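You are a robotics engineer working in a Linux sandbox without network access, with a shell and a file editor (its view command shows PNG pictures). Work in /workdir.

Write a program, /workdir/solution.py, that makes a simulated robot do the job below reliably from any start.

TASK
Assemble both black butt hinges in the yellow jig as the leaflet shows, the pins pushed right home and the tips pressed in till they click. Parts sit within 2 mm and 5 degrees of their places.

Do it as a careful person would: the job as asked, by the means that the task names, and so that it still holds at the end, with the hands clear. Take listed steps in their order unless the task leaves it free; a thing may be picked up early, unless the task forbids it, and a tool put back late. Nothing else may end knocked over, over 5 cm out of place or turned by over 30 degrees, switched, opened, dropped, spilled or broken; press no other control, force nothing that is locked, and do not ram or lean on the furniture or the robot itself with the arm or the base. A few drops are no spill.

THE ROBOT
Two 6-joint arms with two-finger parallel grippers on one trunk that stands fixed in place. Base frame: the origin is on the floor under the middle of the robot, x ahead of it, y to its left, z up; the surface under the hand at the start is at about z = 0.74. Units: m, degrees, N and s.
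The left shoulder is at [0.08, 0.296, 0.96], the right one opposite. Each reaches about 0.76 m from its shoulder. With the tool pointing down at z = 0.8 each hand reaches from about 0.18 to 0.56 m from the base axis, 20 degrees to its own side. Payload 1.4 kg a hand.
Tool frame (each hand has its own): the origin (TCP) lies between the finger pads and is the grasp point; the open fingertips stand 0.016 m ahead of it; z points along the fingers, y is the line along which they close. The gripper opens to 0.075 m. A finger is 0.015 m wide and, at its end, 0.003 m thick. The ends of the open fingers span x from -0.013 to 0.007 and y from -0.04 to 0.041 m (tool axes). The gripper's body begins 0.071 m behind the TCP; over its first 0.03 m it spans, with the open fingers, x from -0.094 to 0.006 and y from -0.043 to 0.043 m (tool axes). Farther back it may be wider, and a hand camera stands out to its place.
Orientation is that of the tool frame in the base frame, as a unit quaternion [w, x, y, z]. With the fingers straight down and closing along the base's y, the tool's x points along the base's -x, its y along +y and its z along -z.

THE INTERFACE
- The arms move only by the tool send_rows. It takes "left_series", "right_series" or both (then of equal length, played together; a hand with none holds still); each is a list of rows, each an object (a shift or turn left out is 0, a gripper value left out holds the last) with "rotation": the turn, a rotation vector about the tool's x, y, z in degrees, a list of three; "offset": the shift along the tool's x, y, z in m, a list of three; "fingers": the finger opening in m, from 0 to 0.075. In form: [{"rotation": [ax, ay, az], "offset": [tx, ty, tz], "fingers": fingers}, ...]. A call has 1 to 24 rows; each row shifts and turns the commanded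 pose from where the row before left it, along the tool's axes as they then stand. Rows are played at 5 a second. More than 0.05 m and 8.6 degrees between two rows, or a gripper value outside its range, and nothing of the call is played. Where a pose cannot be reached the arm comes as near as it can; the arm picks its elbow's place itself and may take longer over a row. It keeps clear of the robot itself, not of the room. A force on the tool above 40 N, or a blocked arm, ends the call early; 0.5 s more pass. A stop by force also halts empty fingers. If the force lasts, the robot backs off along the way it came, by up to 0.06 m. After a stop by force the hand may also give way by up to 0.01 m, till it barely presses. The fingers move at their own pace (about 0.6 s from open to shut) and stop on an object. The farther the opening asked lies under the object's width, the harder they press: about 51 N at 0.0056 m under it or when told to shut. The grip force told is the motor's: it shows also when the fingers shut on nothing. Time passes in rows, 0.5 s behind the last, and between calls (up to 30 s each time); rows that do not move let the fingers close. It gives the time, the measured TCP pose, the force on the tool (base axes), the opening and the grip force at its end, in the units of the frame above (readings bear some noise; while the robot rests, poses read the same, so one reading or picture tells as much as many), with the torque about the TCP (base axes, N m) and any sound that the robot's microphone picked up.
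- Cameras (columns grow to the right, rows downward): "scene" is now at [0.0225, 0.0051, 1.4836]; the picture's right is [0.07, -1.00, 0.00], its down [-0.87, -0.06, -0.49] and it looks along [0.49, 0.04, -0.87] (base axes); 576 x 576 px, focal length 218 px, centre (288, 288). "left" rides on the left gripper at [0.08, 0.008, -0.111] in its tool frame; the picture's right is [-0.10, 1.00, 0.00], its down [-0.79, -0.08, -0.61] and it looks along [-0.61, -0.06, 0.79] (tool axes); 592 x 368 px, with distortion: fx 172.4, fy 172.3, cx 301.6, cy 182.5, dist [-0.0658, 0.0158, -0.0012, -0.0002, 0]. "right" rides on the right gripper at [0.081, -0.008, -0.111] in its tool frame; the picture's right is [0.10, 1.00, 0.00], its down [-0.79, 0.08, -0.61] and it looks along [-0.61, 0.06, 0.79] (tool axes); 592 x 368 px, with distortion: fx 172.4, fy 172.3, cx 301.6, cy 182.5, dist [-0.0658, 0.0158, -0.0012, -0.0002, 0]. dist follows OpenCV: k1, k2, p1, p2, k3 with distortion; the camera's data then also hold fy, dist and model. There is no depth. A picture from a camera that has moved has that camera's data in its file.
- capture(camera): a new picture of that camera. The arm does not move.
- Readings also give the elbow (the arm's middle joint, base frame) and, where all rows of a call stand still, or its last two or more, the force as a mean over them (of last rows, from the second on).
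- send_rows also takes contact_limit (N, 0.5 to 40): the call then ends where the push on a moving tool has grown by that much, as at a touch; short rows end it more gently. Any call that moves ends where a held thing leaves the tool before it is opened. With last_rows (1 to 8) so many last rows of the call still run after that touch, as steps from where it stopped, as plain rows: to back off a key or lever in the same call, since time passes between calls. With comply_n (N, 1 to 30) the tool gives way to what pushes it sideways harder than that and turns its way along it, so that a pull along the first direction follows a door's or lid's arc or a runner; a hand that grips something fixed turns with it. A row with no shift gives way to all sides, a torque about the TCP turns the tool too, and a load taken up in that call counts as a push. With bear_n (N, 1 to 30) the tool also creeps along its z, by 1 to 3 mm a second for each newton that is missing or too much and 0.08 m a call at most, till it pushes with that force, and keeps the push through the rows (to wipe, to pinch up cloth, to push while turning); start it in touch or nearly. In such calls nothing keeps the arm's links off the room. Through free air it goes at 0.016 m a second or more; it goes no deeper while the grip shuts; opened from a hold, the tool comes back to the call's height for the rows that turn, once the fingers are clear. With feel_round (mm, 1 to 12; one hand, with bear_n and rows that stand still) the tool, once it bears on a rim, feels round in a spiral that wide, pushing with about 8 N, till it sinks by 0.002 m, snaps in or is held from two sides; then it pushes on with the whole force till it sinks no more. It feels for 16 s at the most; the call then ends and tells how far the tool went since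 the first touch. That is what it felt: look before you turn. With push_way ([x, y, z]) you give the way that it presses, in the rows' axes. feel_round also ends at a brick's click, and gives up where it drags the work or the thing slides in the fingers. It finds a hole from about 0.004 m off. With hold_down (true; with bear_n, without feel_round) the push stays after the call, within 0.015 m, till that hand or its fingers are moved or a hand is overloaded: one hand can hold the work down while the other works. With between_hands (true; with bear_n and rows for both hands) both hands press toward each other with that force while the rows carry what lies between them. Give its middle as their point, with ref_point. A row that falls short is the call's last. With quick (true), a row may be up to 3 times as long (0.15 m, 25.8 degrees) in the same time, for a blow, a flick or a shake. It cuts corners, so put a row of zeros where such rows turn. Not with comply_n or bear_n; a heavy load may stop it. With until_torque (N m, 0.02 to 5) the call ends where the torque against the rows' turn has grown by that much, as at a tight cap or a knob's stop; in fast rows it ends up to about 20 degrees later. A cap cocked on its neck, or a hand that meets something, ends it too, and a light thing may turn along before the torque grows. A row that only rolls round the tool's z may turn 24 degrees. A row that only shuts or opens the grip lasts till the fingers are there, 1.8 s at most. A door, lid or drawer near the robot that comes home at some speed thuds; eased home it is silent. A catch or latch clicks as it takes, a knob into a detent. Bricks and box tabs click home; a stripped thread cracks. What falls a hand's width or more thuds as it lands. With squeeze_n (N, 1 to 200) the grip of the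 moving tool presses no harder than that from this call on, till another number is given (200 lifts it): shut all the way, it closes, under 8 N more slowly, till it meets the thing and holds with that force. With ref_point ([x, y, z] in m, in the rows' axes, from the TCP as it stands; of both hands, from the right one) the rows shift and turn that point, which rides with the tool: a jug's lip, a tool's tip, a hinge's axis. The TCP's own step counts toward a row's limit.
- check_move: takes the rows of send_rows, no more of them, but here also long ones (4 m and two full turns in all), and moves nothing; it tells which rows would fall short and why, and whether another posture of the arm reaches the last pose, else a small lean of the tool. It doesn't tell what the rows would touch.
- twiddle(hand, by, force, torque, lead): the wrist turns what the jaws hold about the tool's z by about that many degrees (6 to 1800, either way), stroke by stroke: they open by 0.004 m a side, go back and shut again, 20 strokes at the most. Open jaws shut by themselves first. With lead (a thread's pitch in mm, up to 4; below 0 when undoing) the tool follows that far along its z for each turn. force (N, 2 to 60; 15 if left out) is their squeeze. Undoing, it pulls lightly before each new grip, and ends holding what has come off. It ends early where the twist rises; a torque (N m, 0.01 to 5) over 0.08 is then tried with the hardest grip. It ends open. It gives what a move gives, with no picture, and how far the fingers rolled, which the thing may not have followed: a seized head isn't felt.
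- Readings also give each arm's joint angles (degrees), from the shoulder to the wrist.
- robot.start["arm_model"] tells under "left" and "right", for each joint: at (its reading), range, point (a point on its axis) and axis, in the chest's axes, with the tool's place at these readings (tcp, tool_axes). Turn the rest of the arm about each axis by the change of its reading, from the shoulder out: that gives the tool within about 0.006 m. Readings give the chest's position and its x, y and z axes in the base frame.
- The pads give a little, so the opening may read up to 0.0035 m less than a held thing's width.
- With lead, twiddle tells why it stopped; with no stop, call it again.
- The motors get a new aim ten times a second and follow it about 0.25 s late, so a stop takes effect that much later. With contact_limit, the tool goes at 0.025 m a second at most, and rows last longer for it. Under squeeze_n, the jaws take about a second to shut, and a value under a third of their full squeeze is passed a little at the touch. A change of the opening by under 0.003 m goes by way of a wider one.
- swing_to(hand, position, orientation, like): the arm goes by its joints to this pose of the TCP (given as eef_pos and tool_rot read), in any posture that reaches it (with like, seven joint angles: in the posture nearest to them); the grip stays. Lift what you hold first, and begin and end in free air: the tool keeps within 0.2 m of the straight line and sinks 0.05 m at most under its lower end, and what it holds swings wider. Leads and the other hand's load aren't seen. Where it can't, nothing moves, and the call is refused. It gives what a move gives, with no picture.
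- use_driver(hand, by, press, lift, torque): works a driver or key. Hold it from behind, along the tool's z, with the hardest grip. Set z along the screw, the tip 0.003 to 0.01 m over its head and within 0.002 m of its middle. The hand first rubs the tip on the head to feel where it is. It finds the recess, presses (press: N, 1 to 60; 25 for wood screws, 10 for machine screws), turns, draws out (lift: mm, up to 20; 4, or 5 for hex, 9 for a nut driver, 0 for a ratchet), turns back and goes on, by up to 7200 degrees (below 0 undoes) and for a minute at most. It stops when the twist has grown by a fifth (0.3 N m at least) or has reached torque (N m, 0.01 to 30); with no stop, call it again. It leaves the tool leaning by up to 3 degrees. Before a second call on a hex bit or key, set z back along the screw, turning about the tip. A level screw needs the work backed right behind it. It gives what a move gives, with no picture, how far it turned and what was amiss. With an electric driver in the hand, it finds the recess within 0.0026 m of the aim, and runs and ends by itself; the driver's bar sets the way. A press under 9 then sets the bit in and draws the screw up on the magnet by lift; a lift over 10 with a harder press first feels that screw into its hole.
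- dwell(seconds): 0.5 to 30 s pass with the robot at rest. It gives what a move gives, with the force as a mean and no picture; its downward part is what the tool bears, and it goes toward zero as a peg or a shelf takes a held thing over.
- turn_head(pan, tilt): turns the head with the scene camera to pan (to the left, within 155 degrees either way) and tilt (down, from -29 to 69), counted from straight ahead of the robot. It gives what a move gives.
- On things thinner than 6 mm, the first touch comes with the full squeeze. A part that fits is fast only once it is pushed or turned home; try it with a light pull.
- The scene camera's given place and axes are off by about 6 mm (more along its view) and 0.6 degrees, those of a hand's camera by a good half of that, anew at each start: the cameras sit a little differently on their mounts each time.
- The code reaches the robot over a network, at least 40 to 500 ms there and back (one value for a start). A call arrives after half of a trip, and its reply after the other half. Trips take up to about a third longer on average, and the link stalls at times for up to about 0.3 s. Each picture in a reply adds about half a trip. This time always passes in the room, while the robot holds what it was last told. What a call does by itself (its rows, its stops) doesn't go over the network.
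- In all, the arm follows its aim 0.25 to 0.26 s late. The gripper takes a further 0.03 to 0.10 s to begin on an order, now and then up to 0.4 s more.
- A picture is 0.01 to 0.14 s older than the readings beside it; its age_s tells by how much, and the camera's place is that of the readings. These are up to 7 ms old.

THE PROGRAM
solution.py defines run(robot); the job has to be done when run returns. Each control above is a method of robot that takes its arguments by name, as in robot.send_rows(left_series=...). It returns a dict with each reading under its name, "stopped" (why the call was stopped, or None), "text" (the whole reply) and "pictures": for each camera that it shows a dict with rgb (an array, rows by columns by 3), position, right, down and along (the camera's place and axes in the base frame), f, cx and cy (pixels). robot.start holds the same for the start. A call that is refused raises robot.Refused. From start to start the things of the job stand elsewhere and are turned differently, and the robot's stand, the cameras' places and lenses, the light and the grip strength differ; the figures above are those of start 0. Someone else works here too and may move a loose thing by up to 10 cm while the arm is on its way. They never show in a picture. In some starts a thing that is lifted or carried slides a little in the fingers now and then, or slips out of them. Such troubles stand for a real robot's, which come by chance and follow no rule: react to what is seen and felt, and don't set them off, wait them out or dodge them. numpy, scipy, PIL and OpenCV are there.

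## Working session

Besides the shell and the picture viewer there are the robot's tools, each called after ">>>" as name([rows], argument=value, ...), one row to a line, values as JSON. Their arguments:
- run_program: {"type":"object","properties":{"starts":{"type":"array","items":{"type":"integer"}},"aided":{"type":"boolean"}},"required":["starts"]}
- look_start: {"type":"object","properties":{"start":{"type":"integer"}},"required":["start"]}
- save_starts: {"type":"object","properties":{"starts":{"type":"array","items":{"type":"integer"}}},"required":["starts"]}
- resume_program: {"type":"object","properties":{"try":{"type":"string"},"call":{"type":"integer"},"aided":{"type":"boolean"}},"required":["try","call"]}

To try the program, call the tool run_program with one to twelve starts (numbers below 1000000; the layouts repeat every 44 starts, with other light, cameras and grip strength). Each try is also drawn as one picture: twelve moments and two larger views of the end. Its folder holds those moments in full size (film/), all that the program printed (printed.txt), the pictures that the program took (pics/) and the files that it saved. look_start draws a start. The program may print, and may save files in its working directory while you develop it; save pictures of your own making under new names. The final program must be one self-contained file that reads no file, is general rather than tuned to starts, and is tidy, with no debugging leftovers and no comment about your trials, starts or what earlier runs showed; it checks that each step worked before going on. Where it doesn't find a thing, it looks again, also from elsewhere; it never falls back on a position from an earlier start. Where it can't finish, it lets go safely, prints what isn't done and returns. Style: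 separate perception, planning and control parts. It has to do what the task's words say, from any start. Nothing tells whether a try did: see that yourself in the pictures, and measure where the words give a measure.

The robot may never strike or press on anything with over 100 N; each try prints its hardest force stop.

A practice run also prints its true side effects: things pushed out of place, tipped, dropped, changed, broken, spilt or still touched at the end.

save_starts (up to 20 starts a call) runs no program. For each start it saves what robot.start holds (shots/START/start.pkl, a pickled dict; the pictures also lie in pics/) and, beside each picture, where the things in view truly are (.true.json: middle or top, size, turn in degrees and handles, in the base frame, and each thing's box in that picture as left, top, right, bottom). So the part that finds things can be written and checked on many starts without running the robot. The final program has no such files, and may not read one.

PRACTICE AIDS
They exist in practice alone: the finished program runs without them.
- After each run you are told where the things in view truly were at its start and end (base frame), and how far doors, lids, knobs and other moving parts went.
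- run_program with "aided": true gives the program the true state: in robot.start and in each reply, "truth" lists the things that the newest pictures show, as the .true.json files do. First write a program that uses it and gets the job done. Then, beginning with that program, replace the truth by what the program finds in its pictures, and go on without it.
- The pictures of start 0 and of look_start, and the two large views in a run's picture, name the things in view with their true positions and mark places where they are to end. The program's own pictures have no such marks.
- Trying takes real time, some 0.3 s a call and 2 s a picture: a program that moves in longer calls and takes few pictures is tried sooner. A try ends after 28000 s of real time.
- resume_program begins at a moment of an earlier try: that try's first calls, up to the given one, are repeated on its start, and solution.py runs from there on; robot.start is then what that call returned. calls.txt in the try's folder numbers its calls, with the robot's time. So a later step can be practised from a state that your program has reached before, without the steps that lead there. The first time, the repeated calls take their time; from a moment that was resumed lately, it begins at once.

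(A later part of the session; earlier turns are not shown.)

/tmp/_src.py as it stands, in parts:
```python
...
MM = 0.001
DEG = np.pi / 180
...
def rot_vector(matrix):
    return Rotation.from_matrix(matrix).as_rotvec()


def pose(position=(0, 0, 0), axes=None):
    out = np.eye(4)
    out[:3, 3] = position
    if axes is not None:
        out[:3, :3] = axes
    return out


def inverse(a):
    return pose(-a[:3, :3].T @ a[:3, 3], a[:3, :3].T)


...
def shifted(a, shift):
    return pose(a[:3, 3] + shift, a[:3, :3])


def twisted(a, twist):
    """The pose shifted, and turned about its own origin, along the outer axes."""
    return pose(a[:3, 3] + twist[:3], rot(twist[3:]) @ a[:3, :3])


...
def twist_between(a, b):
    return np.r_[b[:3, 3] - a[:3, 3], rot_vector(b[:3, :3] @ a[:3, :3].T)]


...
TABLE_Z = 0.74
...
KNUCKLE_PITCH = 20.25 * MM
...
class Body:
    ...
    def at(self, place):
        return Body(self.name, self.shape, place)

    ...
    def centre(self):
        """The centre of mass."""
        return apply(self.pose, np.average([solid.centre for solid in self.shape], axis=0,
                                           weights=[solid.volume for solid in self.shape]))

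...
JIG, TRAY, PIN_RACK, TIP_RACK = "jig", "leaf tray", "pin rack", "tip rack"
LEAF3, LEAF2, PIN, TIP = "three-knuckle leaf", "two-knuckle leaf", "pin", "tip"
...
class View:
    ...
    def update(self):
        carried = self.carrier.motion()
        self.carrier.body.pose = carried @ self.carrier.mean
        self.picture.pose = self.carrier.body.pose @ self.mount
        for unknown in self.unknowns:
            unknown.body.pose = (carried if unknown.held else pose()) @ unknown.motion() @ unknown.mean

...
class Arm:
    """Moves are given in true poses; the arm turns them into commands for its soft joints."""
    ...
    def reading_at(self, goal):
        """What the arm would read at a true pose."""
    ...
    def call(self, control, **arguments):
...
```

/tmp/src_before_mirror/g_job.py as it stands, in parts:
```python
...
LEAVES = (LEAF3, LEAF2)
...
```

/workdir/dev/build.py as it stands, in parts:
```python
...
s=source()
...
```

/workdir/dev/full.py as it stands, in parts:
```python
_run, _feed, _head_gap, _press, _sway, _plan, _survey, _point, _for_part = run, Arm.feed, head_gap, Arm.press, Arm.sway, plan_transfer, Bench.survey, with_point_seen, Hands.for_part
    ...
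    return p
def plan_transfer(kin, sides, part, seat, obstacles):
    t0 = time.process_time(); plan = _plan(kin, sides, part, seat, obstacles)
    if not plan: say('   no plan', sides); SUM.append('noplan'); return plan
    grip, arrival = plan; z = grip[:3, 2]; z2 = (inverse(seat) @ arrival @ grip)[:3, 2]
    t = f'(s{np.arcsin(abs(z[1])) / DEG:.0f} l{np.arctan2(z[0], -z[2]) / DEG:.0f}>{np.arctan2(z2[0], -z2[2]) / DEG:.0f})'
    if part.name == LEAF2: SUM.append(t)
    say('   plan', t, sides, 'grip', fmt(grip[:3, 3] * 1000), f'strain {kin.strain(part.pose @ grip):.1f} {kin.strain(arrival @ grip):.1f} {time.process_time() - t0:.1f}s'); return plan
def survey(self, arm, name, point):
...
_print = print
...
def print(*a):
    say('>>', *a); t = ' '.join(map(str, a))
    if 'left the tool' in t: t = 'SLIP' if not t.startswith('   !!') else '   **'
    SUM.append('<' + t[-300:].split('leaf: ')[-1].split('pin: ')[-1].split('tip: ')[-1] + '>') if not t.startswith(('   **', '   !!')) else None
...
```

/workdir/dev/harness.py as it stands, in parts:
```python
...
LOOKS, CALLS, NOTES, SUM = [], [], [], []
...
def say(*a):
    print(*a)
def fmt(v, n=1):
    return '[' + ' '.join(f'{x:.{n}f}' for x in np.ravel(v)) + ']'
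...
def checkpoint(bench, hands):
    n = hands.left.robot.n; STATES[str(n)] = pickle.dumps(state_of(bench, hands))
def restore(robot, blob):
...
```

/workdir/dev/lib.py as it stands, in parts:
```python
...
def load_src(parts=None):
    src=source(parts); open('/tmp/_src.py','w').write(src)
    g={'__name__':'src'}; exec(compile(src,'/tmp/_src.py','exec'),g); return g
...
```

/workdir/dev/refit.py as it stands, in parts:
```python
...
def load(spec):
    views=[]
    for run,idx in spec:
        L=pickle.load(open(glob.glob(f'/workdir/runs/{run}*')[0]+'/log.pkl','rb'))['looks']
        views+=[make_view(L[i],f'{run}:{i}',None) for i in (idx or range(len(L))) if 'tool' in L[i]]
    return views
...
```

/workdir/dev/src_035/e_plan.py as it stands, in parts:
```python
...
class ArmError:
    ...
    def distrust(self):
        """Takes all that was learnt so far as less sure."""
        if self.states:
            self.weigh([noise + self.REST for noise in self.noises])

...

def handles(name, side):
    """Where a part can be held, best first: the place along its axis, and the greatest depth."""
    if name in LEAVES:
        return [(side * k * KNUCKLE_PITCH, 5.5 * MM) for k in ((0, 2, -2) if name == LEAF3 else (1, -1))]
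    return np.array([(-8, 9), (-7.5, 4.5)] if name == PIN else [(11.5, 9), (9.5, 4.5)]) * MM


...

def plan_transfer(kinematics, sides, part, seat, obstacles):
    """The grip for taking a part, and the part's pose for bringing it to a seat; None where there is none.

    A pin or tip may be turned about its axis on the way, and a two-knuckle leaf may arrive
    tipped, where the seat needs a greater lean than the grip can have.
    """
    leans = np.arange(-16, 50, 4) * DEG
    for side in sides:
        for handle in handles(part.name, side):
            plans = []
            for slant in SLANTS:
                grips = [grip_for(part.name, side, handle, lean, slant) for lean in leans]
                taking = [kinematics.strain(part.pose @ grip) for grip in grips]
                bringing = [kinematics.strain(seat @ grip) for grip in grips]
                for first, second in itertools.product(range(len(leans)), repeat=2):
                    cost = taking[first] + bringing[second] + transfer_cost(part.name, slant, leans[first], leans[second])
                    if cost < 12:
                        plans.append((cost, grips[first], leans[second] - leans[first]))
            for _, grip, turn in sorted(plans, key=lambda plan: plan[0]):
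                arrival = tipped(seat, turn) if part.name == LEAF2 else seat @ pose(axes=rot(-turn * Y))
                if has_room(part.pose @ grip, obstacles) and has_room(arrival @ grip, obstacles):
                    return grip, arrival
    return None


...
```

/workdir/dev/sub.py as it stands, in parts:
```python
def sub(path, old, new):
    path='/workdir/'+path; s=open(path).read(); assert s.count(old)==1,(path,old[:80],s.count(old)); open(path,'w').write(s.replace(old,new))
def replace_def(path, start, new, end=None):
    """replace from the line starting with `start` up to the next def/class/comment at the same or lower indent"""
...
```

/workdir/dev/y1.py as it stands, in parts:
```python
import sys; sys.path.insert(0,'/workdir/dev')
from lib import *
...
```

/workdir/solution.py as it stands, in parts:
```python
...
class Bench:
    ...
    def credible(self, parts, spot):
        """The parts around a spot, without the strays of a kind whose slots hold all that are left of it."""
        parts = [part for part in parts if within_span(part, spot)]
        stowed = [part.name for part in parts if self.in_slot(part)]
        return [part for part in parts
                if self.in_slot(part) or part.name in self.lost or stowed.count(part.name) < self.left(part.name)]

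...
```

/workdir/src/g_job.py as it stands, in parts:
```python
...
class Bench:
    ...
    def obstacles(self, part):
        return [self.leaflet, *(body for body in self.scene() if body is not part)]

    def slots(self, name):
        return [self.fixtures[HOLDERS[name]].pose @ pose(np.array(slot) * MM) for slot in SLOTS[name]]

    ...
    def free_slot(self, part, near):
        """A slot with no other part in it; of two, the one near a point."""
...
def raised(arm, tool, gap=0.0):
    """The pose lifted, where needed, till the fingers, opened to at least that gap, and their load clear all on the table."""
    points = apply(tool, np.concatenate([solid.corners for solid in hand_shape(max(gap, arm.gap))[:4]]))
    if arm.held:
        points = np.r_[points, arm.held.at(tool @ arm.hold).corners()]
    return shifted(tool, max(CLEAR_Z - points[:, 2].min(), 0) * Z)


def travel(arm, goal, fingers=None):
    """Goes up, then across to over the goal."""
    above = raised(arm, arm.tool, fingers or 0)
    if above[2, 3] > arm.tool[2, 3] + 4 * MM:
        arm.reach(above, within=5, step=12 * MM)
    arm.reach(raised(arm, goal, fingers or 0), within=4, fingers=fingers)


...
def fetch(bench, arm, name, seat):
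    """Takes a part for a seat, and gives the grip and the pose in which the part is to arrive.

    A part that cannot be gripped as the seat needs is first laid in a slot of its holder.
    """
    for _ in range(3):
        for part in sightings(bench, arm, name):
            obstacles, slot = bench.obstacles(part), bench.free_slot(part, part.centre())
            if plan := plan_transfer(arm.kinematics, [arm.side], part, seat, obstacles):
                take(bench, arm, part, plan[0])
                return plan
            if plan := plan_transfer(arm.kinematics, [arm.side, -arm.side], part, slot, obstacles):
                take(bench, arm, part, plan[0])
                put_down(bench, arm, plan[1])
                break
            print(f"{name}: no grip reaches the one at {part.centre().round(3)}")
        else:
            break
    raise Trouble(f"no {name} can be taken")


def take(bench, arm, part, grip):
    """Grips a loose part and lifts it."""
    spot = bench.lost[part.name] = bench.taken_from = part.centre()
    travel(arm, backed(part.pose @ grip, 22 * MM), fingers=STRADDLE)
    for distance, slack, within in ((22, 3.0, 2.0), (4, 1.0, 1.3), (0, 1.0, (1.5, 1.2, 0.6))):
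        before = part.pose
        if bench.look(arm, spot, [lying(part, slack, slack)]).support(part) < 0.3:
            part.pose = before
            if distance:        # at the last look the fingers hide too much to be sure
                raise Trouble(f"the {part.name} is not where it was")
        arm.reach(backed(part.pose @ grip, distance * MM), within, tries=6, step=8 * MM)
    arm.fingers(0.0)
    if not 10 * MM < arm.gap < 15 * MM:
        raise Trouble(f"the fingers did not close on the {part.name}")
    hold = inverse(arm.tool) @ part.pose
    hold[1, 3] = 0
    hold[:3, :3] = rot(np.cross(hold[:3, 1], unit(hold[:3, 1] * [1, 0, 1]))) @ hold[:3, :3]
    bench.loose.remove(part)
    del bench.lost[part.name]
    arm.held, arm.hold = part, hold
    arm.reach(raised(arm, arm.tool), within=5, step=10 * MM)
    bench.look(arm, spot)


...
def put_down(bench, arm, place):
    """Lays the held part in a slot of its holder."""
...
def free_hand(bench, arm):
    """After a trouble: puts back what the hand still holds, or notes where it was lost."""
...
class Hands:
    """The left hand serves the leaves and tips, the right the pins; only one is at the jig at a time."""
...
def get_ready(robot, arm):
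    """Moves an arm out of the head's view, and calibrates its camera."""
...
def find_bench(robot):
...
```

```bash
cd /workdir; cat > /tmp/ed.py <<'EOF'
import sys; sys.path.insert(0,'/workdir/dev')
from sub import *
f='src/e_plan.py'
replace_def(f,'def handles(','''
def handles(name, side, stowing):
    """Where a part can be held, best first: the place along its axis, and the greatest depth.

    A pin that is only to be stowed in its rack may also be held by the shank.
    """
    if name in LEAVES:
        return [(side * k * KNUCKLE_PITCH, 5.5 * MM) for k in ((0, 2, -2) if name == LEAF3 else (1, -1))]
    if name == TIP:
        return np.array([(11.5, 9), (9.5, 4.5)]) * MM
    shank = itertools.product((30, 45, 60), (6, 3.5)) if stowing else []
    return np.array([(-8, 9), (-7.5, 4.5), *shank]) * MM
''')
sub(f,'def plan_transfer(kinematics, sides, part, seat, obstacles):','def plan_transfer(kinematics, side, part, seat, obstacles, stowing=False):')
sub(f,'''    tipped, where the seat needs a greater lean than the grip can have.
''','''    tipped, where the seat needs a greater lean than the grip can have. For stowing a part in its
    holder, the camera may stand on either side.
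''')
sub(f,'''    for side in sides:
        for handle in handles(part.name, side):
''','''    for side in (side, -side) if stowing else (side,):
        for handle in handles(part.name, side, stowing):
''')
f='src/g_job.py'
sub(f,'plan_transfer(arm.kinematics, [arm.side], part, seat, obstacles)','plan_transfer(arm.kinematics, arm.side, part, seat, obstacles)')
sub(f,'plan_transfer(arm.kinematics, [arm.side, -arm.side], part, slot, obstacles)','plan_transfer(arm.kinematics, arm.side, part, slot, obstacles, stowing=True)')
sub(f,'''    if not 10 * MM < arm.gap < 15 * MM:
''','''    least, most = (1.5, 8) if part.name == PIN and grip[1, 3] > 10 * MM else (10, 15)       # by the shank, or not
    if not least * MM < arm.gap < most * MM:
''')
f='dev/full.py'
sub(f,'def plan_transfer(kin, sides, part, seat, obstacles):','def plan_transfer(kin, sides, part, seat, obstacles, **k):')
sub(f,'_plan(kin, sides, part, seat, obstacles)','_plan(kin, sides, part, seat, obstacles, **k)')
sub(f,"    if part.name == LEAF2: SUM.append(t)\n","    if k: SUM.append(f'stow{grip[1, 3] * 1000:.0f}')\n")
EOF
python3 /tmp/ed.py
cat > dev/drop_tail.py <<'EOF'

# ---- recovery experiment: lets a carried part go at a random place of its way, then fetches it again
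CYCLES = globals().get('CYCLES', {LEAF3: 2, LEAF2: 2, PIN: 4, TIP: 3})
def truth_at(bench, robot, name, near):
    things = [t for t in robot.truth or [] if name in t['name']]
    jig = bench.fixtures[JIG].pose; true_jig = np.r_[np.round((jig[:2, 3] - (0.45, 0.03)) / 0.05) * 0.05 + (0.45, 0.03), TABLE_Z]
    return [fmt((t['centre'] - true_jig) * 1000, 0) for t in things]
def drop_on_way(bench, arm, goal, share):
    start = arm.tool; goal = raised(arm, goal); tw = twist_between(start, goal); n = max(int(np.linalg.norm(tw[:3]) / 0.025), 4)
    k = int(share * n); rows = []
    end = twisted(arm.reading_at(goal), arm.lead); tw = twist_between(arm.command, end)
    for i in range(min(k + 2, n)):
        following = twisted(arm.command, tw / n); change, arm.command = inverse(arm.command) @ following, following
        rows.append({"offset": change[:3, 3].tolist(), "rotation": (rot_vector(change[:3, :3]) / DEG).tolist()})
    rows[min(k, len(rows) - 1)]['fingers'] = 0.02
    arm.call("send_rows", **{f"{arm.name}_series": rows})
def drops(robot):
    arms = [Arm(robot, name) for name in ("left", "right")]
    for arm in arms: get_ready(robot, arm)
    bench = find_bench(robot); hands = Hands(bench, *arms)
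    rng = np.random.default_rng(int(abs(robot.start['right_eef_pos'][0] * 1e4) + abs(robot.start['left_force'][0] * 10) + SEED))
    for name, cycles in CYCLES.items():
        arm = _for_part(hands, name); hinge = bench.hinges[rng.integers(2)]
        seat = hinge.place @ pose((0, {PIN: -0.05, TIP: 0.05}.get(name, 0), 0)); home = None
        for cycle in range(cycles + 1):
            checkpoint(bench, hands); say(f'=== {name} {cycle} c{robot.n}'); SUM.append('|' + {LEAF3: '3', LEAF2: '2'}.get(name, name[0]))
            for attempt in range(3):
                try:
                    grip, arrival = fetch(bench, arm, name, seat); break
                except Trouble as trouble:
                    print(f'{name}: {trouble}'); free_hand(bench, arm); arm.error.distrust()
                    if 'can be taken' in str(trouble): break
            if not arm.held: SUM.append('FAIL'); break
            line = LOOKS[-1]['line']
            if home is None: home = arm.held.at(arm.tool @ arm.hold).pose; slot = bench.free_slot(arm.held, bench.taken_from); first = bench.taken_from
            else:
                jig = bench.fixtures[JIG].pose[:3, 3]; SUM.append(fmt((bench.taken_from - jig) * 1000, 0).replace(' ', ','))
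                other = [b for b in bench.slots(name) if not np.allclose(b, slot)][0]
                if np.linalg.norm(arm.held.at(other).centre() - bench.taken_from) < 0.006: SUM.append('OTHER-FAIL'); free_hand(bench, arm); break
                if 'err[' in line:
                    e = np.array(line.split('err[')[1].split(']')[0].split(), float); tilt = int(line.split('tilt')[1].split()[0])
                    mine = np.degrees(np.arccos(arm.held.pose[2, 1] if name not in LEAVES else 0))
                    if abs(e[2]) > 2.5 or name not in LEAVES and abs(abs(tilt - 90) - abs(mine - 90)) > 3: SUM.append(f'BADHOLD z{e[2]:.0f} t{tilt}/{mine:.0f}')
            try:
                if cycle == cycles: put_down(bench, arm, slot); break
                travel(arm, shifted(slot, 0.03 * Z) @ inverse(arm.hold))
                short = {PIN: -0.055 * Y, TIP: 0.02 * Y}.get(name, 0 * Y)
                share = rng.uniform(*SHARES); SUM.append(f'@{share:.1f}')
                drop_on_way(bench, arm, shifted(arrival, short) @ inverse(arm.hold), share)
                arm.gap = 0
            except Trouble as trouble:
                print(f'{name}: {trouble}')
            free_hand(bench, arm)
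SEED = globals().get('SEED', 1); SHARES = globals().get('SHARES', (0.0, 0.9))
@guarded
def _go(robot):
    drops(robot)
def run(robot):
    _go(robot); open('notes.txt', 'w').write('\n'.join(NOTES) + '\n'); _print(' '.join(s for s in SUM if s != 'stray' and not s.startswith('slid')).replace('no grip reaches the one at', 'nogrip'), f'calls={len(CALLS)}')
EOF
cat dev/full.py dev/drop_tail.py > /tmp/drop.py; python3 dev/build.py /tmp/drop.py
cat >> dev/y1.py <<'EOF'
EOF
cat > dev/y2.py <<'EOF'
import sys; sys.path.insert(0,'/workdir/dev')
from lib import *
g=load_src(); exec(open('/workdir/dev/harness.py').read(),g); globals().update(g)
log=pickle.load(open('/workdir/runs/036_start2093/log.pkl','rb'))
bench,hands=restore(None,log['states']['477'])
arm=hands.right; kin=arm.kinematics
part=[b for b in bench.loose if b.name==PIN][0]
t0=time.time(); plan=plan_transfer(kin,-1,part,bench.slots(PIN)[0],bench.obstacles(part),stowing=True); print(plan and np.round(plan[0],3),time.time()-t0)
EOF
python3 dev/y2.py
```

```text
108483
[[ 0.048 -0.99   0.131 -0.002]
 [-0.94   0.     0.342  0.026]
 [-0.339 -0.139 -0.931  0.011]
 [ 0.     0.     0.     1.   ]] 11.64206600189209
```

>>> run_program(starts=[510,511,512,513,514,515,516,517,518,519,520,521], aided=true)

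```text
start 510: the program ran to its end; ended at 620 s after 416 calls; force stops 0; side effects: none; picture: runs/037_start510/film.png
truly, at the start (base frame, m): three-knuckle leaf middle [0.597, 0.397, 0.764], turned 8.0 degrees; two-knuckle leaf middle [0.514, 0.397, 0.764], turned 179.0 degrees; button-head pin middle [0.531, -0.302, 0.764], turned 10.0 degrees; three-knuckle leaf middle [0.597, 0.263, 0.764], turned 8.0 degrees; two-knuckle leaf middle [0.522, 0.262, 0.764], turned 180.0 degrees; button-head pin middle [0.579, -0.302, 0.764], turned 10.0 degrees; button tip middle [0.415, 0.296, 0.763], turned 90.0 degrees; button tip middle [0.415, 0.24, 0.763], turned 90.0 degrees
truly, at the end (base frame, m): three-knuckle leaf middle [0.597, 0.397, 0.764], turned 8.0 degrees; two-knuckle leaf middle [0.514, 0.397, 0.764], turned 179.0 degrees; button-head pin middle [0.519, -0.304, 0.757], turned 20.0 degrees; three-knuckle leaf middle [0.598, 0.262, 0.764], turned -9.0 degrees; two-knuckle leaf middle [0.516, 0.264, 0.764], turned -179.0 degrees; button-head pin middle [0.579, -0.302, 0.764], turned 10.0 degrees; button tip middle [0.415, 0.295, 0.764], turned -180.0 degrees; button tip middle [0.459, 0.205, 0.747], turned -179.0 degrees; leaflet middle [0.795, -0.007, 0.873], turned -91.0 degrees
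|3 @0.5 |3 [1,130,11] @0.0 |3 [41,229,21] |2 @0.4 |2 [-51,151,14] @0.8 |2 [-58,62,22] |p @0.5 |p [18,-223,4] @0.0 |p [-23,-348,20] BADHOLD z-5 t74/106 <a pose is out of the right arm's reach> <putting back: a pose is out of the right arm's reach> 33! |p [-22,-349,20] BADHOLD z-3 t73/106 <a pose is out of the right arm's reach> <putting back: a pose is out of the right arm's reach> 34! |p [-22,-349,20] BADHOLD z-3 t73/106 <a pose is out of the right arm's reach> <putting back: a pose is out of the right arm's reach> 34! |t @0.2 |t noplan noplan <nogrip [0.47  0.205 0.746]> noplan noplan <nogrip [0.47  0.204 0.746]> [-136,269,23] OTHER-FAIL calls=416

start 511: the program ran to its end; ended at 613 s after 418 calls; force stops 0; side effects: none; picture: runs/037_start511/film.png
truly, at the start (base frame, m): three-knuckle leaf middle [0.497, 0.397, 0.764], turned 8.0 degrees; two-knuckle leaf middle [0.414, 0.397, 0.764], turned 179.0 degrees; button-head pin middle [0.431, -0.302, 0.764], turned 10.0 degrees; three-knuckle leaf middle [0.497, 0.263, 0.764], turned 8.0 degrees; two-knuckle leaf middle [0.414, 0.263, 0.764], turned 179.0 degrees; button-head pin middle [0.479, -0.302, 0.764], turned 10.0 degrees; button tip middle [0.315, 0.296, 0.763], turned 90.0 degrees; button tip middle [0.315, 0.24, 0.763], turned 90.0 degrees; leaflet middle [0.685, 0.031, 0.873], turned -91.0 degrees
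truly, at the end (base frame, m): three-knuckle leaf middle [0.497, 0.397, 0.764], turned 8.0 degrees; button-head pin middle [0.431, -0.303, 0.764], turned -180.0 degrees; three-knuckle leaf middle [0.496, 0.264, 0.764], turned 9.0 degrees; two-knuckle leaf middle [0.414, 0.263, 0.764], turned -180.0 degrees; button-head pin middle [0.479, -0.302, 0.764], turned 10.0 degrees; button tip middle [0.315, 0.296, 0.763], turned 90.0 degrees; button tip middle [0.315, 0.241, 0.763], turned 0.0 degrees; leaflet middle [0.685, 0.031, 0.873], turned -91.0 degrees
|3 @0.5 |3 [7,147,12] @0.4 |3 [7,157,14] BADHOLD z-3 t77/90 |2 @0.1 |2 [-28,230,21] @0.7 |2 [18,88,22] |p @0.3 |p [-1,-301,11] @0.6 |p [25,-216,4] @0.2 |p [3,-287,12] @0.4 |p [8,-273,11] |t @0.1 |t [-132,209,23] @0.6 |t [-104,161,6] @0.7 |t [-94,139,6] calls=418

start 512: the program ran to its end; ended at 747 s after 473 calls; force stops 0; side effects: none; picture: runs/037_start512/film.png
truly, at the start (base frame, m): three-knuckle leaf middle [0.497, 0.447, 0.764], turned 8.0 degrees; two-knuckle leaf middle [0.414, 0.447, 0.764], turned 179.0 degrees; button-head pin middle [0.431, -0.252, 0.764], turned 10.0 degrees; three-knuckle leaf middle [0.497, 0.313, 0.764], turned 8.0 degrees; two-knuckle leaf middle [0.414, 0.313, 0.764], turned 179.0 degrees; button-head pin middle [0.479, -0.252, 0.764], turned 10.0 degrees; button tip middle [0.315, 0.346, 0.763], turned 90.0 degrees; button tip middle [0.315, 0.29, 0.763], turned 90.0 degrees; leaflet middle [0.72, 0.153, 0.873], turned -91.0 degrees
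truly, at the end (base frame, m): three-knuckle leaf middle [0.497, 0.447, 0.764], turned 8.0 degrees; button-head pin middle [0.431, -0.251, 0.764], turned -180.0 degrees; three-knuckle leaf middle [0.497, 0.314, 0.764], turned -6.0 degrees; two-knuckle leaf middle [0.413, 0.313, 0.764], turned -179.0 degrees; button-head pin middle [0.479, -0.252, 0.764], turned 10.0 degrees; button tip middle [0.315, 0.346, 0.763], turned 90.0 degrees; button tip middle [0.315, 0.291, 0.764], turned 0.0 degrees; leaflet middle [0.72, 0.153, 0.873], turned -91.0 degrees
|3 @0.1 |3 [38,215,21] @0.3 |3 [24,177,17] |2 @0.3 |2 [-11,182,20] @0.5 |2 [5,133,11] |p @0.2 |p [-28,-284,11] @0.4 |p noplan stow25 [-21,-348,24] @0.4 |p [-37,-260,11] @0.0 |p noplan stow27 [-21,-350,24] |t @0.4 |t [-110,168,6] @0.5 |t [-112,175,6] @0.7 |t [-89,125,6] calls=473

start 513: the program ran to its end; ended at 648 s after 481 calls; force stops 0; side effects: none; picture: runs/037_start513/film.png
truly, at the start (base frame, m): three-knuckle leaf middle [0.597, 0.297, 0.764], turned 8.0 degrees; two-knuckle leaf middle [0.514, 0.297, 0.764], turned 179.0 degrees; button-head pin middle [0.531, -0.402, 0.764], turned 10.0 degrees; three-knuckle leaf middle [0.597, 0.163, 0.764], turned 8.0 degrees; two-knuckle leaf middle [0.514, 0.163, 0.764], turned 179.0 degrees; button-head pin middle [0.579, -0.402, 0.764], turned 10.0 degrees; button tip middle [0.415, 0.196, 0.763], turned 90.0 degrees; button tip middle [0.415, 0.14, 0.763], turned 90.0 degrees
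truly, at the end (base frame, m): two-knuckle leaf middle [0.514, 0.297, 0.764], turned 179.0 degrees; button-head pin middle [0.5, -0.376, 0.75], turned 126.0 degrees; three-knuckle leaf middle [0.6, 0.163, 0.764], turned 7.0 degrees; two-knuckle leaf middle [0.515, 0.162, 0.764], turned 180.0 degrees; button-head pin middle [0.579, -0.402, 0.764], turned 10.0 degrees; button tip middle [0.415, 0.196, 0.763], turned 90.0 degrees; button tip middle [0.415, 0.14, 0.763], turned 0.0 degrees; leaflet middle [0.815, -0.051, 0.873], turned -90.0 degrees
|3 @0.0 |3 [33,232,21] @0.3 |3 [58,151,16] |2 @0.2 |2 [-26,213,21] @0.1 |2 [-34,230,21] |p @0.0 |p [-59,-316,8] BADHOLD z-3 t95/88 <a pose is out of the right arm's reach> <putting back: a pose is out of the right arm's reach> |p [-58,-314,8] <a pose is out of the right arm's reach> <putting back: a pose is out of the right arm's reach> |p [-61,-315,8] <a pose is out of the right arm's reach> <putting back: a pose is out of the right arm's reach> |p [-61,-316,7] <a pose is out of the right arm's reach> <putting back: a pose is out of the right arm's reach> |t @0.7 |t [-4,120,6] @0.5 |t [-40,150,6] @0.6 |t [-19,143,6] calls=481

start 514: the program ran to its end; ended at 665 s after 447 calls; force stops 0; side effects: none; picture: runs/037_start514/film.png
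truly, at the start (base frame, m): three-knuckle leaf middle [0.497, 0.397, 0.764], turned 8.0 degrees; two-knuckle leaf middle [0.414, 0.397, 0.764], turned 179.0 degrees; button-head pin middle [0.431, -0.302, 0.764], turned 10.0 degrees; three-knuckle leaf middle [0.497, 0.263, 0.764], turned 8.0 degrees; two-knuckle leaf middle [0.414, 0.263, 0.764], turned 179.0 degrees; button-head pin middle [0.479, -0.302, 0.764], turned 10.0 degrees; button tip middle [0.315, 0.296, 0.763], turned 90.0 degrees; button tip middle [0.315, 0.24, 0.763], turned 90.0 degrees; leaflet middle [0.681, -0.05, 0.873], turned -89.0 degrees
truly, at the end (base frame, m): three-knuckle leaf middle [0.497, 0.397, 0.764], turned 8.0 degrees; button-head pin middle [0.431, -0.304, 0.764], turned 180.0 degrees; three-knuckle leaf middle [0.497, 0.262, 0.764], turned -8.0 degrees; two-knuckle leaf middle [0.416, 0.262, 0.764], turned -179.0 degrees; button-head pin middle [0.479, -0.302, 0.764], turned 0.0 degrees; button tip middle [0.315, 0.296, 0.763], turned 90.0 degrees; button tip middle [0.315, 0.241, 0.763], turned 0.0 degrees; leaflet middle [0.681, -0.05, 0.873], turned -89.0 degrees
|3 @0.2 |3 [27,191,21] @0.5 |3 [-6,137,12] |2 @0.3 |2 [-18,178,19] @0.5 |2 [-2,139,13] |p @0.5 |p [19,-209,5] @0.4 |p <something is in the right hand's way> <something is in the right hand's way> [7,-266,10] @0.7 |p [34,-173,5] @0.7 |p [32,-168,5] |t @0.2 |t [-118,187,15] BADHOLD z-1 t85/36 @0.4 |t [-110,157,6] @0.6 |t [-85,120,6] calls=447

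start 515: the program ran to its end; ended at 804 s after 457 calls; force stops 0; side effects: none; picture: runs/037_start515/film.png
truly, at the start (base frame, m): three-knuckle leaf middle [0.597, 0.397, 0.764], turned 8.0 degrees; two-knuckle leaf middle [0.514, 0.397, 0.764], turned 179.0 degrees; button-head pin middle [0.531, -0.302, 0.764], turned 10.0 degrees; three-knuckle leaf middle [0.597, 0.263, 0.764], turned 8.0 degrees; two-knuckle leaf middle [0.518, 0.264, 0.764], turned 180.0 degrees; button-head pin middle [0.579, -0.302, 0.764], turned 10.0 degrees; button tip middle [0.415, 0.296, 0.763], turned 90.0 degrees; button tip middle [0.415, 0.24, 0.763], turned 90.0 degrees
truly, at the end (base frame, m): three-knuckle leaf middle [0.597, 0.397, 0.764], turned 8.0 degrees; two-knuckle leaf middle [0.514, 0.397, 0.764], turned 179.0 degrees; button-head pin middle [0.531, -0.303, 0.764], turned 0.0 degrees; three-knuckle leaf middle [0.597, 0.262, 0.764], turned -9.0 degrees; two-knuckle leaf middle [0.514, 0.262, 0.764], turned -178.0 degrees; button-head pin middle [0.579, -0.302, 0.764], turned 10.0 degrees; button tip middle [0.415, 0.296, 0.763], turned 90.0 degrees; button tip middle [0.415, 0.239, 0.763], turned 0.0 degrees; leaflet middle [0.78, -0.076, 0.873], turned -101.0 degrees
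|3 @0.5 |3 [-1,130,11] @0.7 |3 [-19,97,21] |2 @0.9 |2 [-59,83,20] @0.4 |2 [-52,145,14] |p @0.5 |p [-41,-224,5] @0.3 |p [-33,-266,10] BADHOLD z5 t82/98 @0.8 |p [-51,-161,5] @0.4 |p noplan stow27 <the pin is not where it was> none none [-34,-260,11] |t @0.5 |t [-105,163,6] @0.7 |t [-92,134,6] @0.3 |t [-120,191,15] calls=457

start 516: the program ran to its end; ended at 719 s after 403 calls; force stops 0; side effects: butt tip on the floor; picture: runs/037_start516/film.png
truly, at the start (base frame, m): three-knuckle leaf middle [0.497, 0.347, 0.764], turned 8.0 degrees; two-knuckle leaf middle [0.414, 0.347, 0.764], turned 179.0 degrees; button-head pin middle [0.431, -0.352, 0.764], turned 10.0 degrees; three-knuckle leaf middle [0.497, 0.213, 0.764], turned 8.0 degrees; two-knuckle leaf middle [0.414, 0.213, 0.764], turned 179.0 degrees; button-head pin middle [0.479, -0.352, 0.764], turned 10.0 degrees; button tip middle [0.315, 0.246, 0.763], turned 90.0 degrees; button tip middle [0.315, 0.19, 0.763], turned 90.0 degrees
truly, at the end (base frame, m): three-knuckle leaf middle [0.497, 0.347, 0.764], turned 8.0 degrees; two-knuckle leaf middle [0.414, 0.347, 0.764], turned 179.0 degrees; button-head pin middle [0.45, -0.268, 0.749], turned -146.0 degrees; three-knuckle leaf middle [0.497, 0.213, 0.764], turned 8.0 degrees; two-knuckle leaf middle [0.417, 0.212, 0.764], turned 179.0 degrees; button-head pin middle [0.479, -0.352, 0.764], turned 10.0 degrees; button tip middle [0.315, 0.246, 0.764], turned 180.0 degrees; leaflet middle [0.698, -0.049, 0.873], turned -96.0 degrees
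|3 @0.8 |3 [63,83,23] @0.4 |3 [47,166,15] |2 @0.8 |2 [-69,7,31] @0.9 |2 [-74,9,31] |p @0.4 |p [6,-268,10] <a pose is out of the right arm's reach> <putting back: a pose is out of the right arm's reach> 24! |p [5,-267,9] <a pose is out of the right arm's reach> <putting back: a pose is out of the right arm's reach> 25! |p [7,-265,11] <a pose is out of the right arm's reach> <putting back: a pose is out of the right arm's reach> 25! |p [5,-264,10] <a pose is out of the right arm's reach> <putting back: a pose is out of the right arm's reach> 25! |t @0.1 |t none none [-133,268,23] OTHER-FAIL 5! calls=403

start 517: the program ran to its end; ended at 711 s after 405 calls; force stops 0; side effects: butt tip on the floor; picture: runs/037_start517/film.png
truly, at the start (base frame, m): three-knuckle leaf middle [0.597, 0.397, 0.764], turned 8.0 degrees; two-knuckle leaf middle [0.514, 0.397, 0.764], turned 179.0 degrees; button-head pin middle [0.531, -0.302, 0.764], turned 10.0 degrees; three-knuckle leaf middle [0.597, 0.263, 0.764], turned 8.0 degrees; two-knuckle leaf middle [0.514, 0.263, 0.764], turned 179.0 degrees; button-head pin middle [0.579, -0.302, 0.764], turned 10.0 degrees; button tip middle [0.415, 0.296, 0.763], turned 90.0 degrees; button tip middle [0.415, 0.24, 0.763], turned 90.0 degrees
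truly, at the end (base frame, m): three-knuckle leaf middle [0.597, 0.397, 0.764], turned 8.0 degrees; two-knuckle leaf middle [0.514, 0.397, 0.764], turned 179.0 degrees; button-head pin middle [0.531, -0.304, 0.764], turned -180.0 degrees; three-knuckle leaf middle [0.596, 0.264, 0.764], turned 9.0 degrees; two-knuckle leaf middle [0.515, 0.262, 0.764], turned -179.0 degrees; button-head pin middle [0.579, -0.302, 0.764], turned 10.0 degrees; button tip middle [0.415, 0.295, 0.764], turned 180.0 degrees; leaflet middle [0.795, 0.077, 0.873], turned -94.0 degrees
|3 @0.5 |3 [3,143,12] @0.4 |3 [6,150,13] |2 @0.1 |2 [-31,233,21] @0.7 |2 [22,98,22] |p @0.3 |p [-6,-303,12] @0.6 |p [20,-215,5] @0.2 |p [-9,-306,11] @0.4 |p [-0,-279,11] |t @0.1 |t none none [-132,271,23] OTHER-FAIL calls=405

start 518: the program ran to its end; ended at 642 s after 347 calls; force stops 0; side effects: none; picture: runs/037_start518/film.png
truly, at the start (base frame, m): three-knuckle leaf middle [0.447, 0.397, 0.764], turned 8.0 degrees; two-knuckle leaf middle [0.364, 0.397, 0.764], turned 179.0 degrees; button-head pin middle [0.381, -0.302, 0.764], turned 10.0 degrees; three-knuckle leaf middle [0.447, 0.263, 0.764], turned 8.0 degrees; two-knuckle leaf middle [0.364, 0.263, 0.764], turned 179.0 degrees; button-head pin middle [0.429, -0.302, 0.764], turned 10.0 degrees; button tip middle [0.265, 0.296, 0.763], turned 90.0 degrees; button tip middle [0.265, 0.24, 0.763], turned 90.0 degrees; leaflet middle [0.635, 0.031, 0.873], turned -100.0 degrees
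truly, at the end (base frame, m): three-knuckle leaf middle [0.447, 0.397, 0.764], turned 8.0 degrees; two-knuckle leaf middle [0.364, 0.397, 0.764], turned 179.0 degrees; button-head pin middle [0.369, -0.225, 0.75], turned -31.0 degrees; three-knuckle leaf middle [0.448, 0.263, 0.764], turned 8.0 degrees; two-knuckle leaf middle [0.365, 0.263, 0.764], turned -179.0 degrees; button-head pin middle [0.429, -0.302, 0.764], turned 10.0 degrees; button tip middle [0.265, 0.295, 0.764], turned -2.0 degrees; button tip middle [0.333, 0.102, 0.755], turned -5.0 degrees; leaflet middle [0.635, 0.031, 0.873], turned -100.0 degrees
|3 @0.1 |3 [33,211,21] @0.0 |3 [41,234,21] |2 @0.4 |2 [-5,160,16] @0.2 |2 [-27,220,21] |p @0.3 |p noplan stow26 <the fingers did not close on the pin> noplan stow25 <the fingers did not close on the pin> noplan stow26 <the fingers did not close on the pin> FAIL |t @0.2 |t [-118,190,15] BADHOLD z-1 t88/29 @0.5 |t none none none none [-134,273,23] OTHER-FAIL calls=347

start 519: the program ran to its end; ended at 821 s after 435 calls; force stops 0; side effects: none; picture: runs/037_start519/film.png
truly, at the start (base frame, m): three-knuckle leaf middle [0.447, 0.297, 0.764], turned 8.0 degrees; two-knuckle leaf middle [0.364, 0.297, 0.764], turned 179.0 degrees; button-head pin middle [0.381, -0.402, 0.764], turned 10.0 degrees; three-knuckle leaf middle [0.447, 0.163, 0.764], turned 8.0 degrees; two-knuckle leaf middle [0.364, 0.163, 0.764], turned 179.0 degrees; button-head pin middle [0.429, -0.402, 0.764], turned 10.0 degrees; button tip middle [0.265, 0.196, 0.763], turned 90.0 degrees; button tip middle [0.265, 0.14, 0.763], turned 90.0 degrees; leaflet middle [0.663, 0.023, 0.873], turned -91.0 degrees
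truly, at the end (base frame, m): three-knuckle leaf middle [0.447, 0.297, 0.764], turned 8.0 degrees; two-knuckle leaf middle [0.364, 0.297, 0.764], turned 179.0 degrees; button-head pin middle [0.381, -0.403, 0.764], turned 180.0 degrees; three-knuckle leaf middle [0.447, 0.163, 0.764], turned -8.0 degrees; two-knuckle leaf middle [0.365, 0.161, 0.764], turned 180.0 degrees; button-head pin middle [0.429, -0.401, 0.764], turned 0.0 degrees; button tip middle [0.265, 0.194, 0.763], turned -180.0 degrees; button tip middle [0.392, 0.026, 0.747], turned 89.0 degrees; leaflet middle [0.663, 0.023, 0.873], turned -91.0 degrees
|3 @0.4 |3 <SLIP> [-6,157,15] @0.0 |3 [40,226,21] |2 @0.3 |2 [-45,166,16] @0.7 |2 [-59,92,17] |p @0.2 |p [6,-272,11] @0.9 |p noplan stow27 [27,-344,24] OTHER-FAIL |t @0.2 |t noplan noplan <nogrip [0.267 0.132 0.754]> [-112,198,14] BADHOLD z0 t90/86 @0.6 |t noplan noplan <nogrip [0.377 0.029 0.746]> none noplan noplan <nogrip [0.377 0.03  0.746]> noplan noplan <nogrip [0.377 0.029 0.746]> noplan noplan <nogrip [0.377 0.029 0.746]> [-131,265,23] OTHER-FAIL calls=435

start 520: the program ran to its end; ended at 559 s after 335 calls; force stops 0; side effects: none; picture: runs/037_start520/film.png
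truly, at the start (base frame, m): three-knuckle leaf middle [0.497, 0.297, 0.764], turned 8.0 degrees; two-knuckle leaf middle [0.414, 0.297, 0.764], turned 179.0 degrees; button-head pin middle [0.431, -0.402, 0.764], turned 10.0 degrees; three-knuckle leaf middle [0.497, 0.163, 0.764], turned 8.0 degrees; two-knuckle leaf middle [0.414, 0.163, 0.764], turned 179.0 degrees; button-head pin middle [0.479, -0.402, 0.764], turned 10.0 degrees; button tip middle [0.315, 0.196, 0.763], turned 90.0 degrees; button tip middle [0.315, 0.14, 0.763], turned 90.0 degrees; leaflet middle [0.68, -0.017, 0.873], turned -79.0 degrees
truly, at the end (base frame, m): three-knuckle leaf middle [0.497, 0.297, 0.764], turned 8.0 degrees; two-knuckle leaf middle [0.414, 0.297, 0.764], turned 179.0 degrees; button-head pin middle [0.267, -0.247, 0.745], turned -84.0 degrees; three-knuckle leaf middle [0.498, 0.164, 0.764], turned -7.0 degrees; two-knuckle leaf middle [0.416, 0.163, 0.764], turned 180.0 degrees; button-head pin middle [0.479, -0.402, 0.764], turned 0.0 degrees; button tip middle [0.315, 0.196, 0.763], turned 90.0 degrees; button tip middle [0.328, 0.122, 0.755], turned 0.0 degrees; leaflet middle [0.68, -0.017, 0.873], turned -79.0 degrees
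|3 @0.1 |3 [45,230,21] @0.4 |3 [51,157,14] |2 @0.9 |2 [-62,70,24] @0.6 |2 [-58,102,10] |p @0.1 |p [3,-352,13] @0.3 |p none <the pin is not where it was> <the pin is not where it was> <the pin is not where it was> FAIL |t @0.3 |t noplan noplan <nogrip [0.342 0.032 0.746]> noplan noplan <nogrip [0.333 0.144 0.755]> <something is in the left hand's way> <something is in the left hand's way> <something is in the left hand's way> FAIL calls=335

start 521: the program ran to its end; ended at 538 s after 327 calls; force stops 0; side effects: none; picture: runs/037_start521/film.png
truly, at the start (base frame, m): three-knuckle leaf middle [0.447, 0.447, 0.764], turned 8.0 degrees; two-knuckle leaf middle [0.364, 0.447, 0.764], turned 179.0 degrees; button-head pin middle [0.381, -0.252, 0.764], turned 10.0 degrees; three-knuckle leaf middle [0.447, 0.313, 0.764], turned 8.0 degrees; two-knuckle leaf middle [0.364, 0.313, 0.764], turned 179.0 degrees; button-head pin middle [0.429, -0.252, 0.764], turned 10.0 degrees; button tip middle [0.265, 0.346, 0.763], turned 90.0 degrees; button tip middle [0.265, 0.29, 0.763], turned 90.0 degrees; leaflet middle [0.647, 0.011, 0.873], turned -86.0 degrees
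truly, at the end (base frame, m): three-knuckle leaf middle [0.447, 0.447, 0.764], turned 8.0 degrees; two-knuckle leaf middle [0.364, 0.447, 0.764], turned 179.0 degrees; button-head pin middle [0.415, -0.225, 0.753], turned -179.0 degrees; three-knuckle leaf middle [0.448, 0.313, 0.764], turned -7.0 degrees; two-knuckle leaf middle [0.364, 0.313, 0.764], turned -179.0 degrees; button-head pin middle [0.381, -0.25, 0.764], turned 0.0 degrees; button tip middle [0.265, 0.347, 0.764], turned 34.0 degrees; button tip middle [0.313, 0.263, 0.747], turned 180.0 degrees; leaflet middle [0.647, 0.011, 0.873], turned -86.0 degrees
|3 @0.6 |3 [-19,107,19] @0.6 |3 [-15,114,8] |2 @0.2 |2 [-34,220,21] @0.9 |2 [-63,60,26] |p @0.2 |p noplan noplan <nogrip [ 0.422 -0.236  0.752]> [27,-349,24] OTHER-FAIL |t @0.4 |t [-64,169,14] @0.7 |t [10,119,6] @0.3 |t noplan noplan <nogrip [0.323 0.271 0.746]> noplan noplan <nogrip [0.322 0.271 0.746]> [-133,270,23] OTHER-FAIL 4! calls=327
```

```bash
cd /workdir
show(){ awk -v a="=== $2" -v n=$3 'index($0,a)==1{f=1} f&&c++<n' runs/037_start$1/notes.txt | cut -c1-215; echo; }; show 510 "pin 2" 12; show 513 "pin 1" 12; show 516 "pin 1" 11; show 518 "pin 1" 12
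```

```text
=== pin 2 c236
L53 c238 survey r surprise[-1.0 -0.4 -0.1 0.3 -0.5 -0.1] sup 0.74/139 0.1s
L54 c240 survey r surprise[1.8 1.3 -0.6 0.1 0.6 0.1] sup 0.83/100 0.1s
   see pin [539.6 -321.3 760.3] yaw 28.2 tilt 16.2 False  TRUE[-31 -332 17] err[1.5 -1.3 -1.5] tilt73 z[0.733, 0.781] 5.5s
   see pin [591.4 -323.7 764.3] yaw 0.3 tilt 0.0 True  TRUE[29 -332 24] err[1.0 -0.9 0.3] tilt90 z[0.758, 0.771] 5.5s
   plan (s10 l-12>32) -1 grip [1.6 -11.4 7.6] strain 2.0 0.0 2.3s
L55 c242 take r surprise[1.8 -0.2 -0.3 0.2 -0.1 -0.2] sup 0.72/106 0.88/44 moved[-2.1 1.1 -1.0 -0.2 -0.2 -0.2] TRUE[-31 -332 17] err[-0.5 -0.2 -2.8] tilt73 z[0.733, 0.781] 0.2s
L56 c245 take r surprise[0.3 0.8 -0.3 0.1 0.2 -0.2] sup 0.77/115 0.85/47 moved[-0.0 -0.0 -0.2 0.2 0.1 -0.2] TRUE[-31 -332 17] err[-0.5 -0.1 -2.8] tilt73 z[0.733, 0.781] 0.2s
L57 c248 take r surprise[0.7 1.0 -0.4 0.0 0.2 0.3] sup 0.84/121 0.85/50 moved[-0.1 0.1 0.0 0.1 0.1 0.0] TRUE[-31 -332 17] err[-0.6 -0.0 -2.7] tilt73 z[0.733, 0.781] 0.2s
L58 c259 take r surprise[0.1 0.5 -0.1 0.1 -0.3 0.0] sup 0.86/101 0.91/38 slid[-0.1 0.0 0.2 0.1 -0.0 -0.2] TRUE[-31 -334 73] err[-1.0 0.7 -4.6] tilt74 z[0.789, 0.837] 0.2s
>> pin: a pose is out of the right arm's reach
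>> putting back: a pose is out of the right arm's reach

=== pin 1 c228
L43 c231 survey r surprise[-0.5 -1.7 1.1 0.0 -0.2 0.2] sup 0.89/115 0.1s
L44 c233 survey r surprise[0.3 -0.4 0.4 -0.7 0.6 -0.0] sup 0.85/102 0.1s
   see pin [496.5 -384.9 748.2] yaw -74.8 tilt 4.9 False  TRUE[-43 -307 11] err[0.6 -4.7 -1.3] tilt95 z[0.739, 0.763] 4.9s
   see pin [586.1 -422.8 764.3] yaw 0.0 tilt 0.0 True  TRUE[29 -332 24] err[1.4 -4.9 0.3] tilt90 z[0.758, 0.771] 4.9s
   plan (s30 l0>0) -1 grip [0.0 -11.7 12.3] strain 0.0 0.0 1.7s
L45 c235 take r surprise[0.5 1.1 -1.2 0.1 0.7 -0.2] sup 0.80/79 0.72/40 moved[1.0 0.7 -0.3 -0.4 1.4 0.1] TRUE[-43 -307 11] err[1.6 -4.0 -2.6] tilt95 z[0.739, 0.763] 0.2s
L46 c238 take r surprise[-1.0 -1.0 0.4 0.2 0.2 -0.2] sup 0.82/63 0.58/35 moved[0.1 0.1 0.1 -0.1 0.4 -0.1] TRUE[-43 -307 11] err[1.7 -3.9 -2.7] tilt95 z[0.739, 0.763] 0.2s
L47 c241 take r surprise[0.2 -0.4 0.1 -0.1 0.4 -0.3] sup 0.75/65 0.59/35 moved[0.2 -0.2 -0.0 -0.1 0.5 0.1] TRUE[-43 -307 11] err[1.9 -4.0 -3.1] tilt95 z[0.739, 0.763] 0.2s
L48 c247 take r surprise[-0.3 -0.4 -0.6 -0.3 -0.0 -0.2] sup 0.85/80 0.69/15 slid[0.1 -0.2 0.1 0.0 0.1 -0.7] TRUE[-42 -305 63] err[0.5 -5.0 -2.7] tilt95 z[0.79, 0.815] 0.2s
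>> pin: a pose is out of the right arm's reach
>> putting back: a pose is out of the right arm's reach

=== pin 1 c199
L43 c202 survey r surprise[1.7 -2.2 -0.3 -0.4 1.0 -0.3] sup 0.83/133 0.1s
L44 c204 survey r surprise[-1.0 -0.7 -0.0 0.1 -0.1 -0.0] sup 0.83/123 0.1s
   see pin [478.8 -359.5 764.3] yaw 0.0 tilt 0.0 True  TRUE[29 -332 24] err[1.9 0.0 0.3] tilt90 z[0.758, 0.771] 5.3s
   see pin [453.1 -278.3 750.0] yaw 0.5 tilt 7.1 False  TRUE[3 -251 10] err[2.2 0.1 -2.1] tilt82 z[0.735, 0.765] 5.3s
   plan (s30 l0>-0) -1 grip [0.0 -11.7 12.3] strain 0.0 0.0 8.0s
L45 c206 take r surprise[0.3 0.6 1.4 0.2 0.3 -0.0] sup 0.86/137 0.91/41 moved[-1.1 1.8 -0.5 0.4 0.0 0.2] TRUE[3 -251 10] err[1.1 1.9 -2.3] tilt82 z[0.735, 0.765] 0.2s
L46 c209 take r surprise[-0.2 0.9 0.1 -0.2 0.3 -0.0] sup 0.84/152 0.90/39 moved[-0.1 0.4 0.1 -0.1 -0.0 -0.0] TRUE[3 -251 10] err[1.0 2.3 -2.3] tilt82 z[0.735, 0.765] 0.2s
L47 c212 take r surprise[0.1 -1.7 -0.3 0.1 0.4 -0.2] sup 0.84/163 0.85/38 moved[0.0 0.3 0.2 -0.1 0.0 0.2] TRUE[3 -251 10] err[1.0 2.6 -2.2] tilt82 z[0.735, 0.765] 0.2s
L48 c217 take r surprise[-0.5 -0.5 -0.9 -0.1 0.2 0.1] sup 0.90/146 0.85/19 slid[-0.1 0.0 0.2 0.0 0.0 0.0] TRUE[2 -251 61] err[1.5 2.7 -2.3] tilt82 z[0.786, 0.816] 0.2s
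>> pin: a pose is out of the right arm's reach

=== pin 1 c194
L43 c197 survey r surprise[1.0 0.3 -0.6 0.0 0.3 -0.4] sup 0.74/154 0.1s
L44 c199 survey r surprise[-1.8 -0.3 1.4 0.2 -0.7 -0.0] sup 0.71/112 0.1s
   see pin [371.3 -242.3 751.0] yaw -1.3 tilt 5.8 False  TRUE[-31 -255 10] err[-0.8 -2.2 -0.7] tilt83 z[0.736, 0.764] 4.7s
   see pin [431.3 -320.2 764.3] yaw -1.2 tilt 0.0 True  TRUE[29 -332 24] err[-0.1 -2.3 0.3] tilt90 z[0.758, 0.771] 4.7s
   no plan -1
   plan (s25 l12>-0) -1 grip [-2.3 25.7 10.8] strain 0.0 0.0 14.0s
L45 c201 take r surprise[-1.3 2.0 -0.3 -0.5 -0.3 -0.1] sup 0.90/163 0.78/59 moved[-0.2 1.8 -1.1 -1.0 0.0 0.0] TRUE[-31 -255 10] err[-1.0 -0.4 -2.5] tilt83 z[0.736, 0.764] 0.2s
L46 c203 take r surprise[0.2 -1.0 0.4 0.2 -0.1 -0.1] sup 0.89/168 0.79/59 moved[0.2 0.3 -0.2 0.6 -0.0 -0.1] TRUE[-31 -255 10] err[-0.8 -0.1 -2.3] tilt83 z[0.736, 0.764] 0.2s
L47 c206 take r surprise[0.1 -0.2 0.1 0.0 0.1 0.0] sup 0.83/171 0.94/60 moved[-0.1 0.3 0.1 -0.0 0.0 0.1] TRUE[-31 -255 10] err[-1.0 0.2 -2.2] tilt83 z[0.736, 0.764] 0.2s
>> pin: the fingers did not close on the pin
L48 c219 survey r surprise[0.5 1.2 -0.3 0.1 0.1 0.2] sup 0.83/137 0.1s
```

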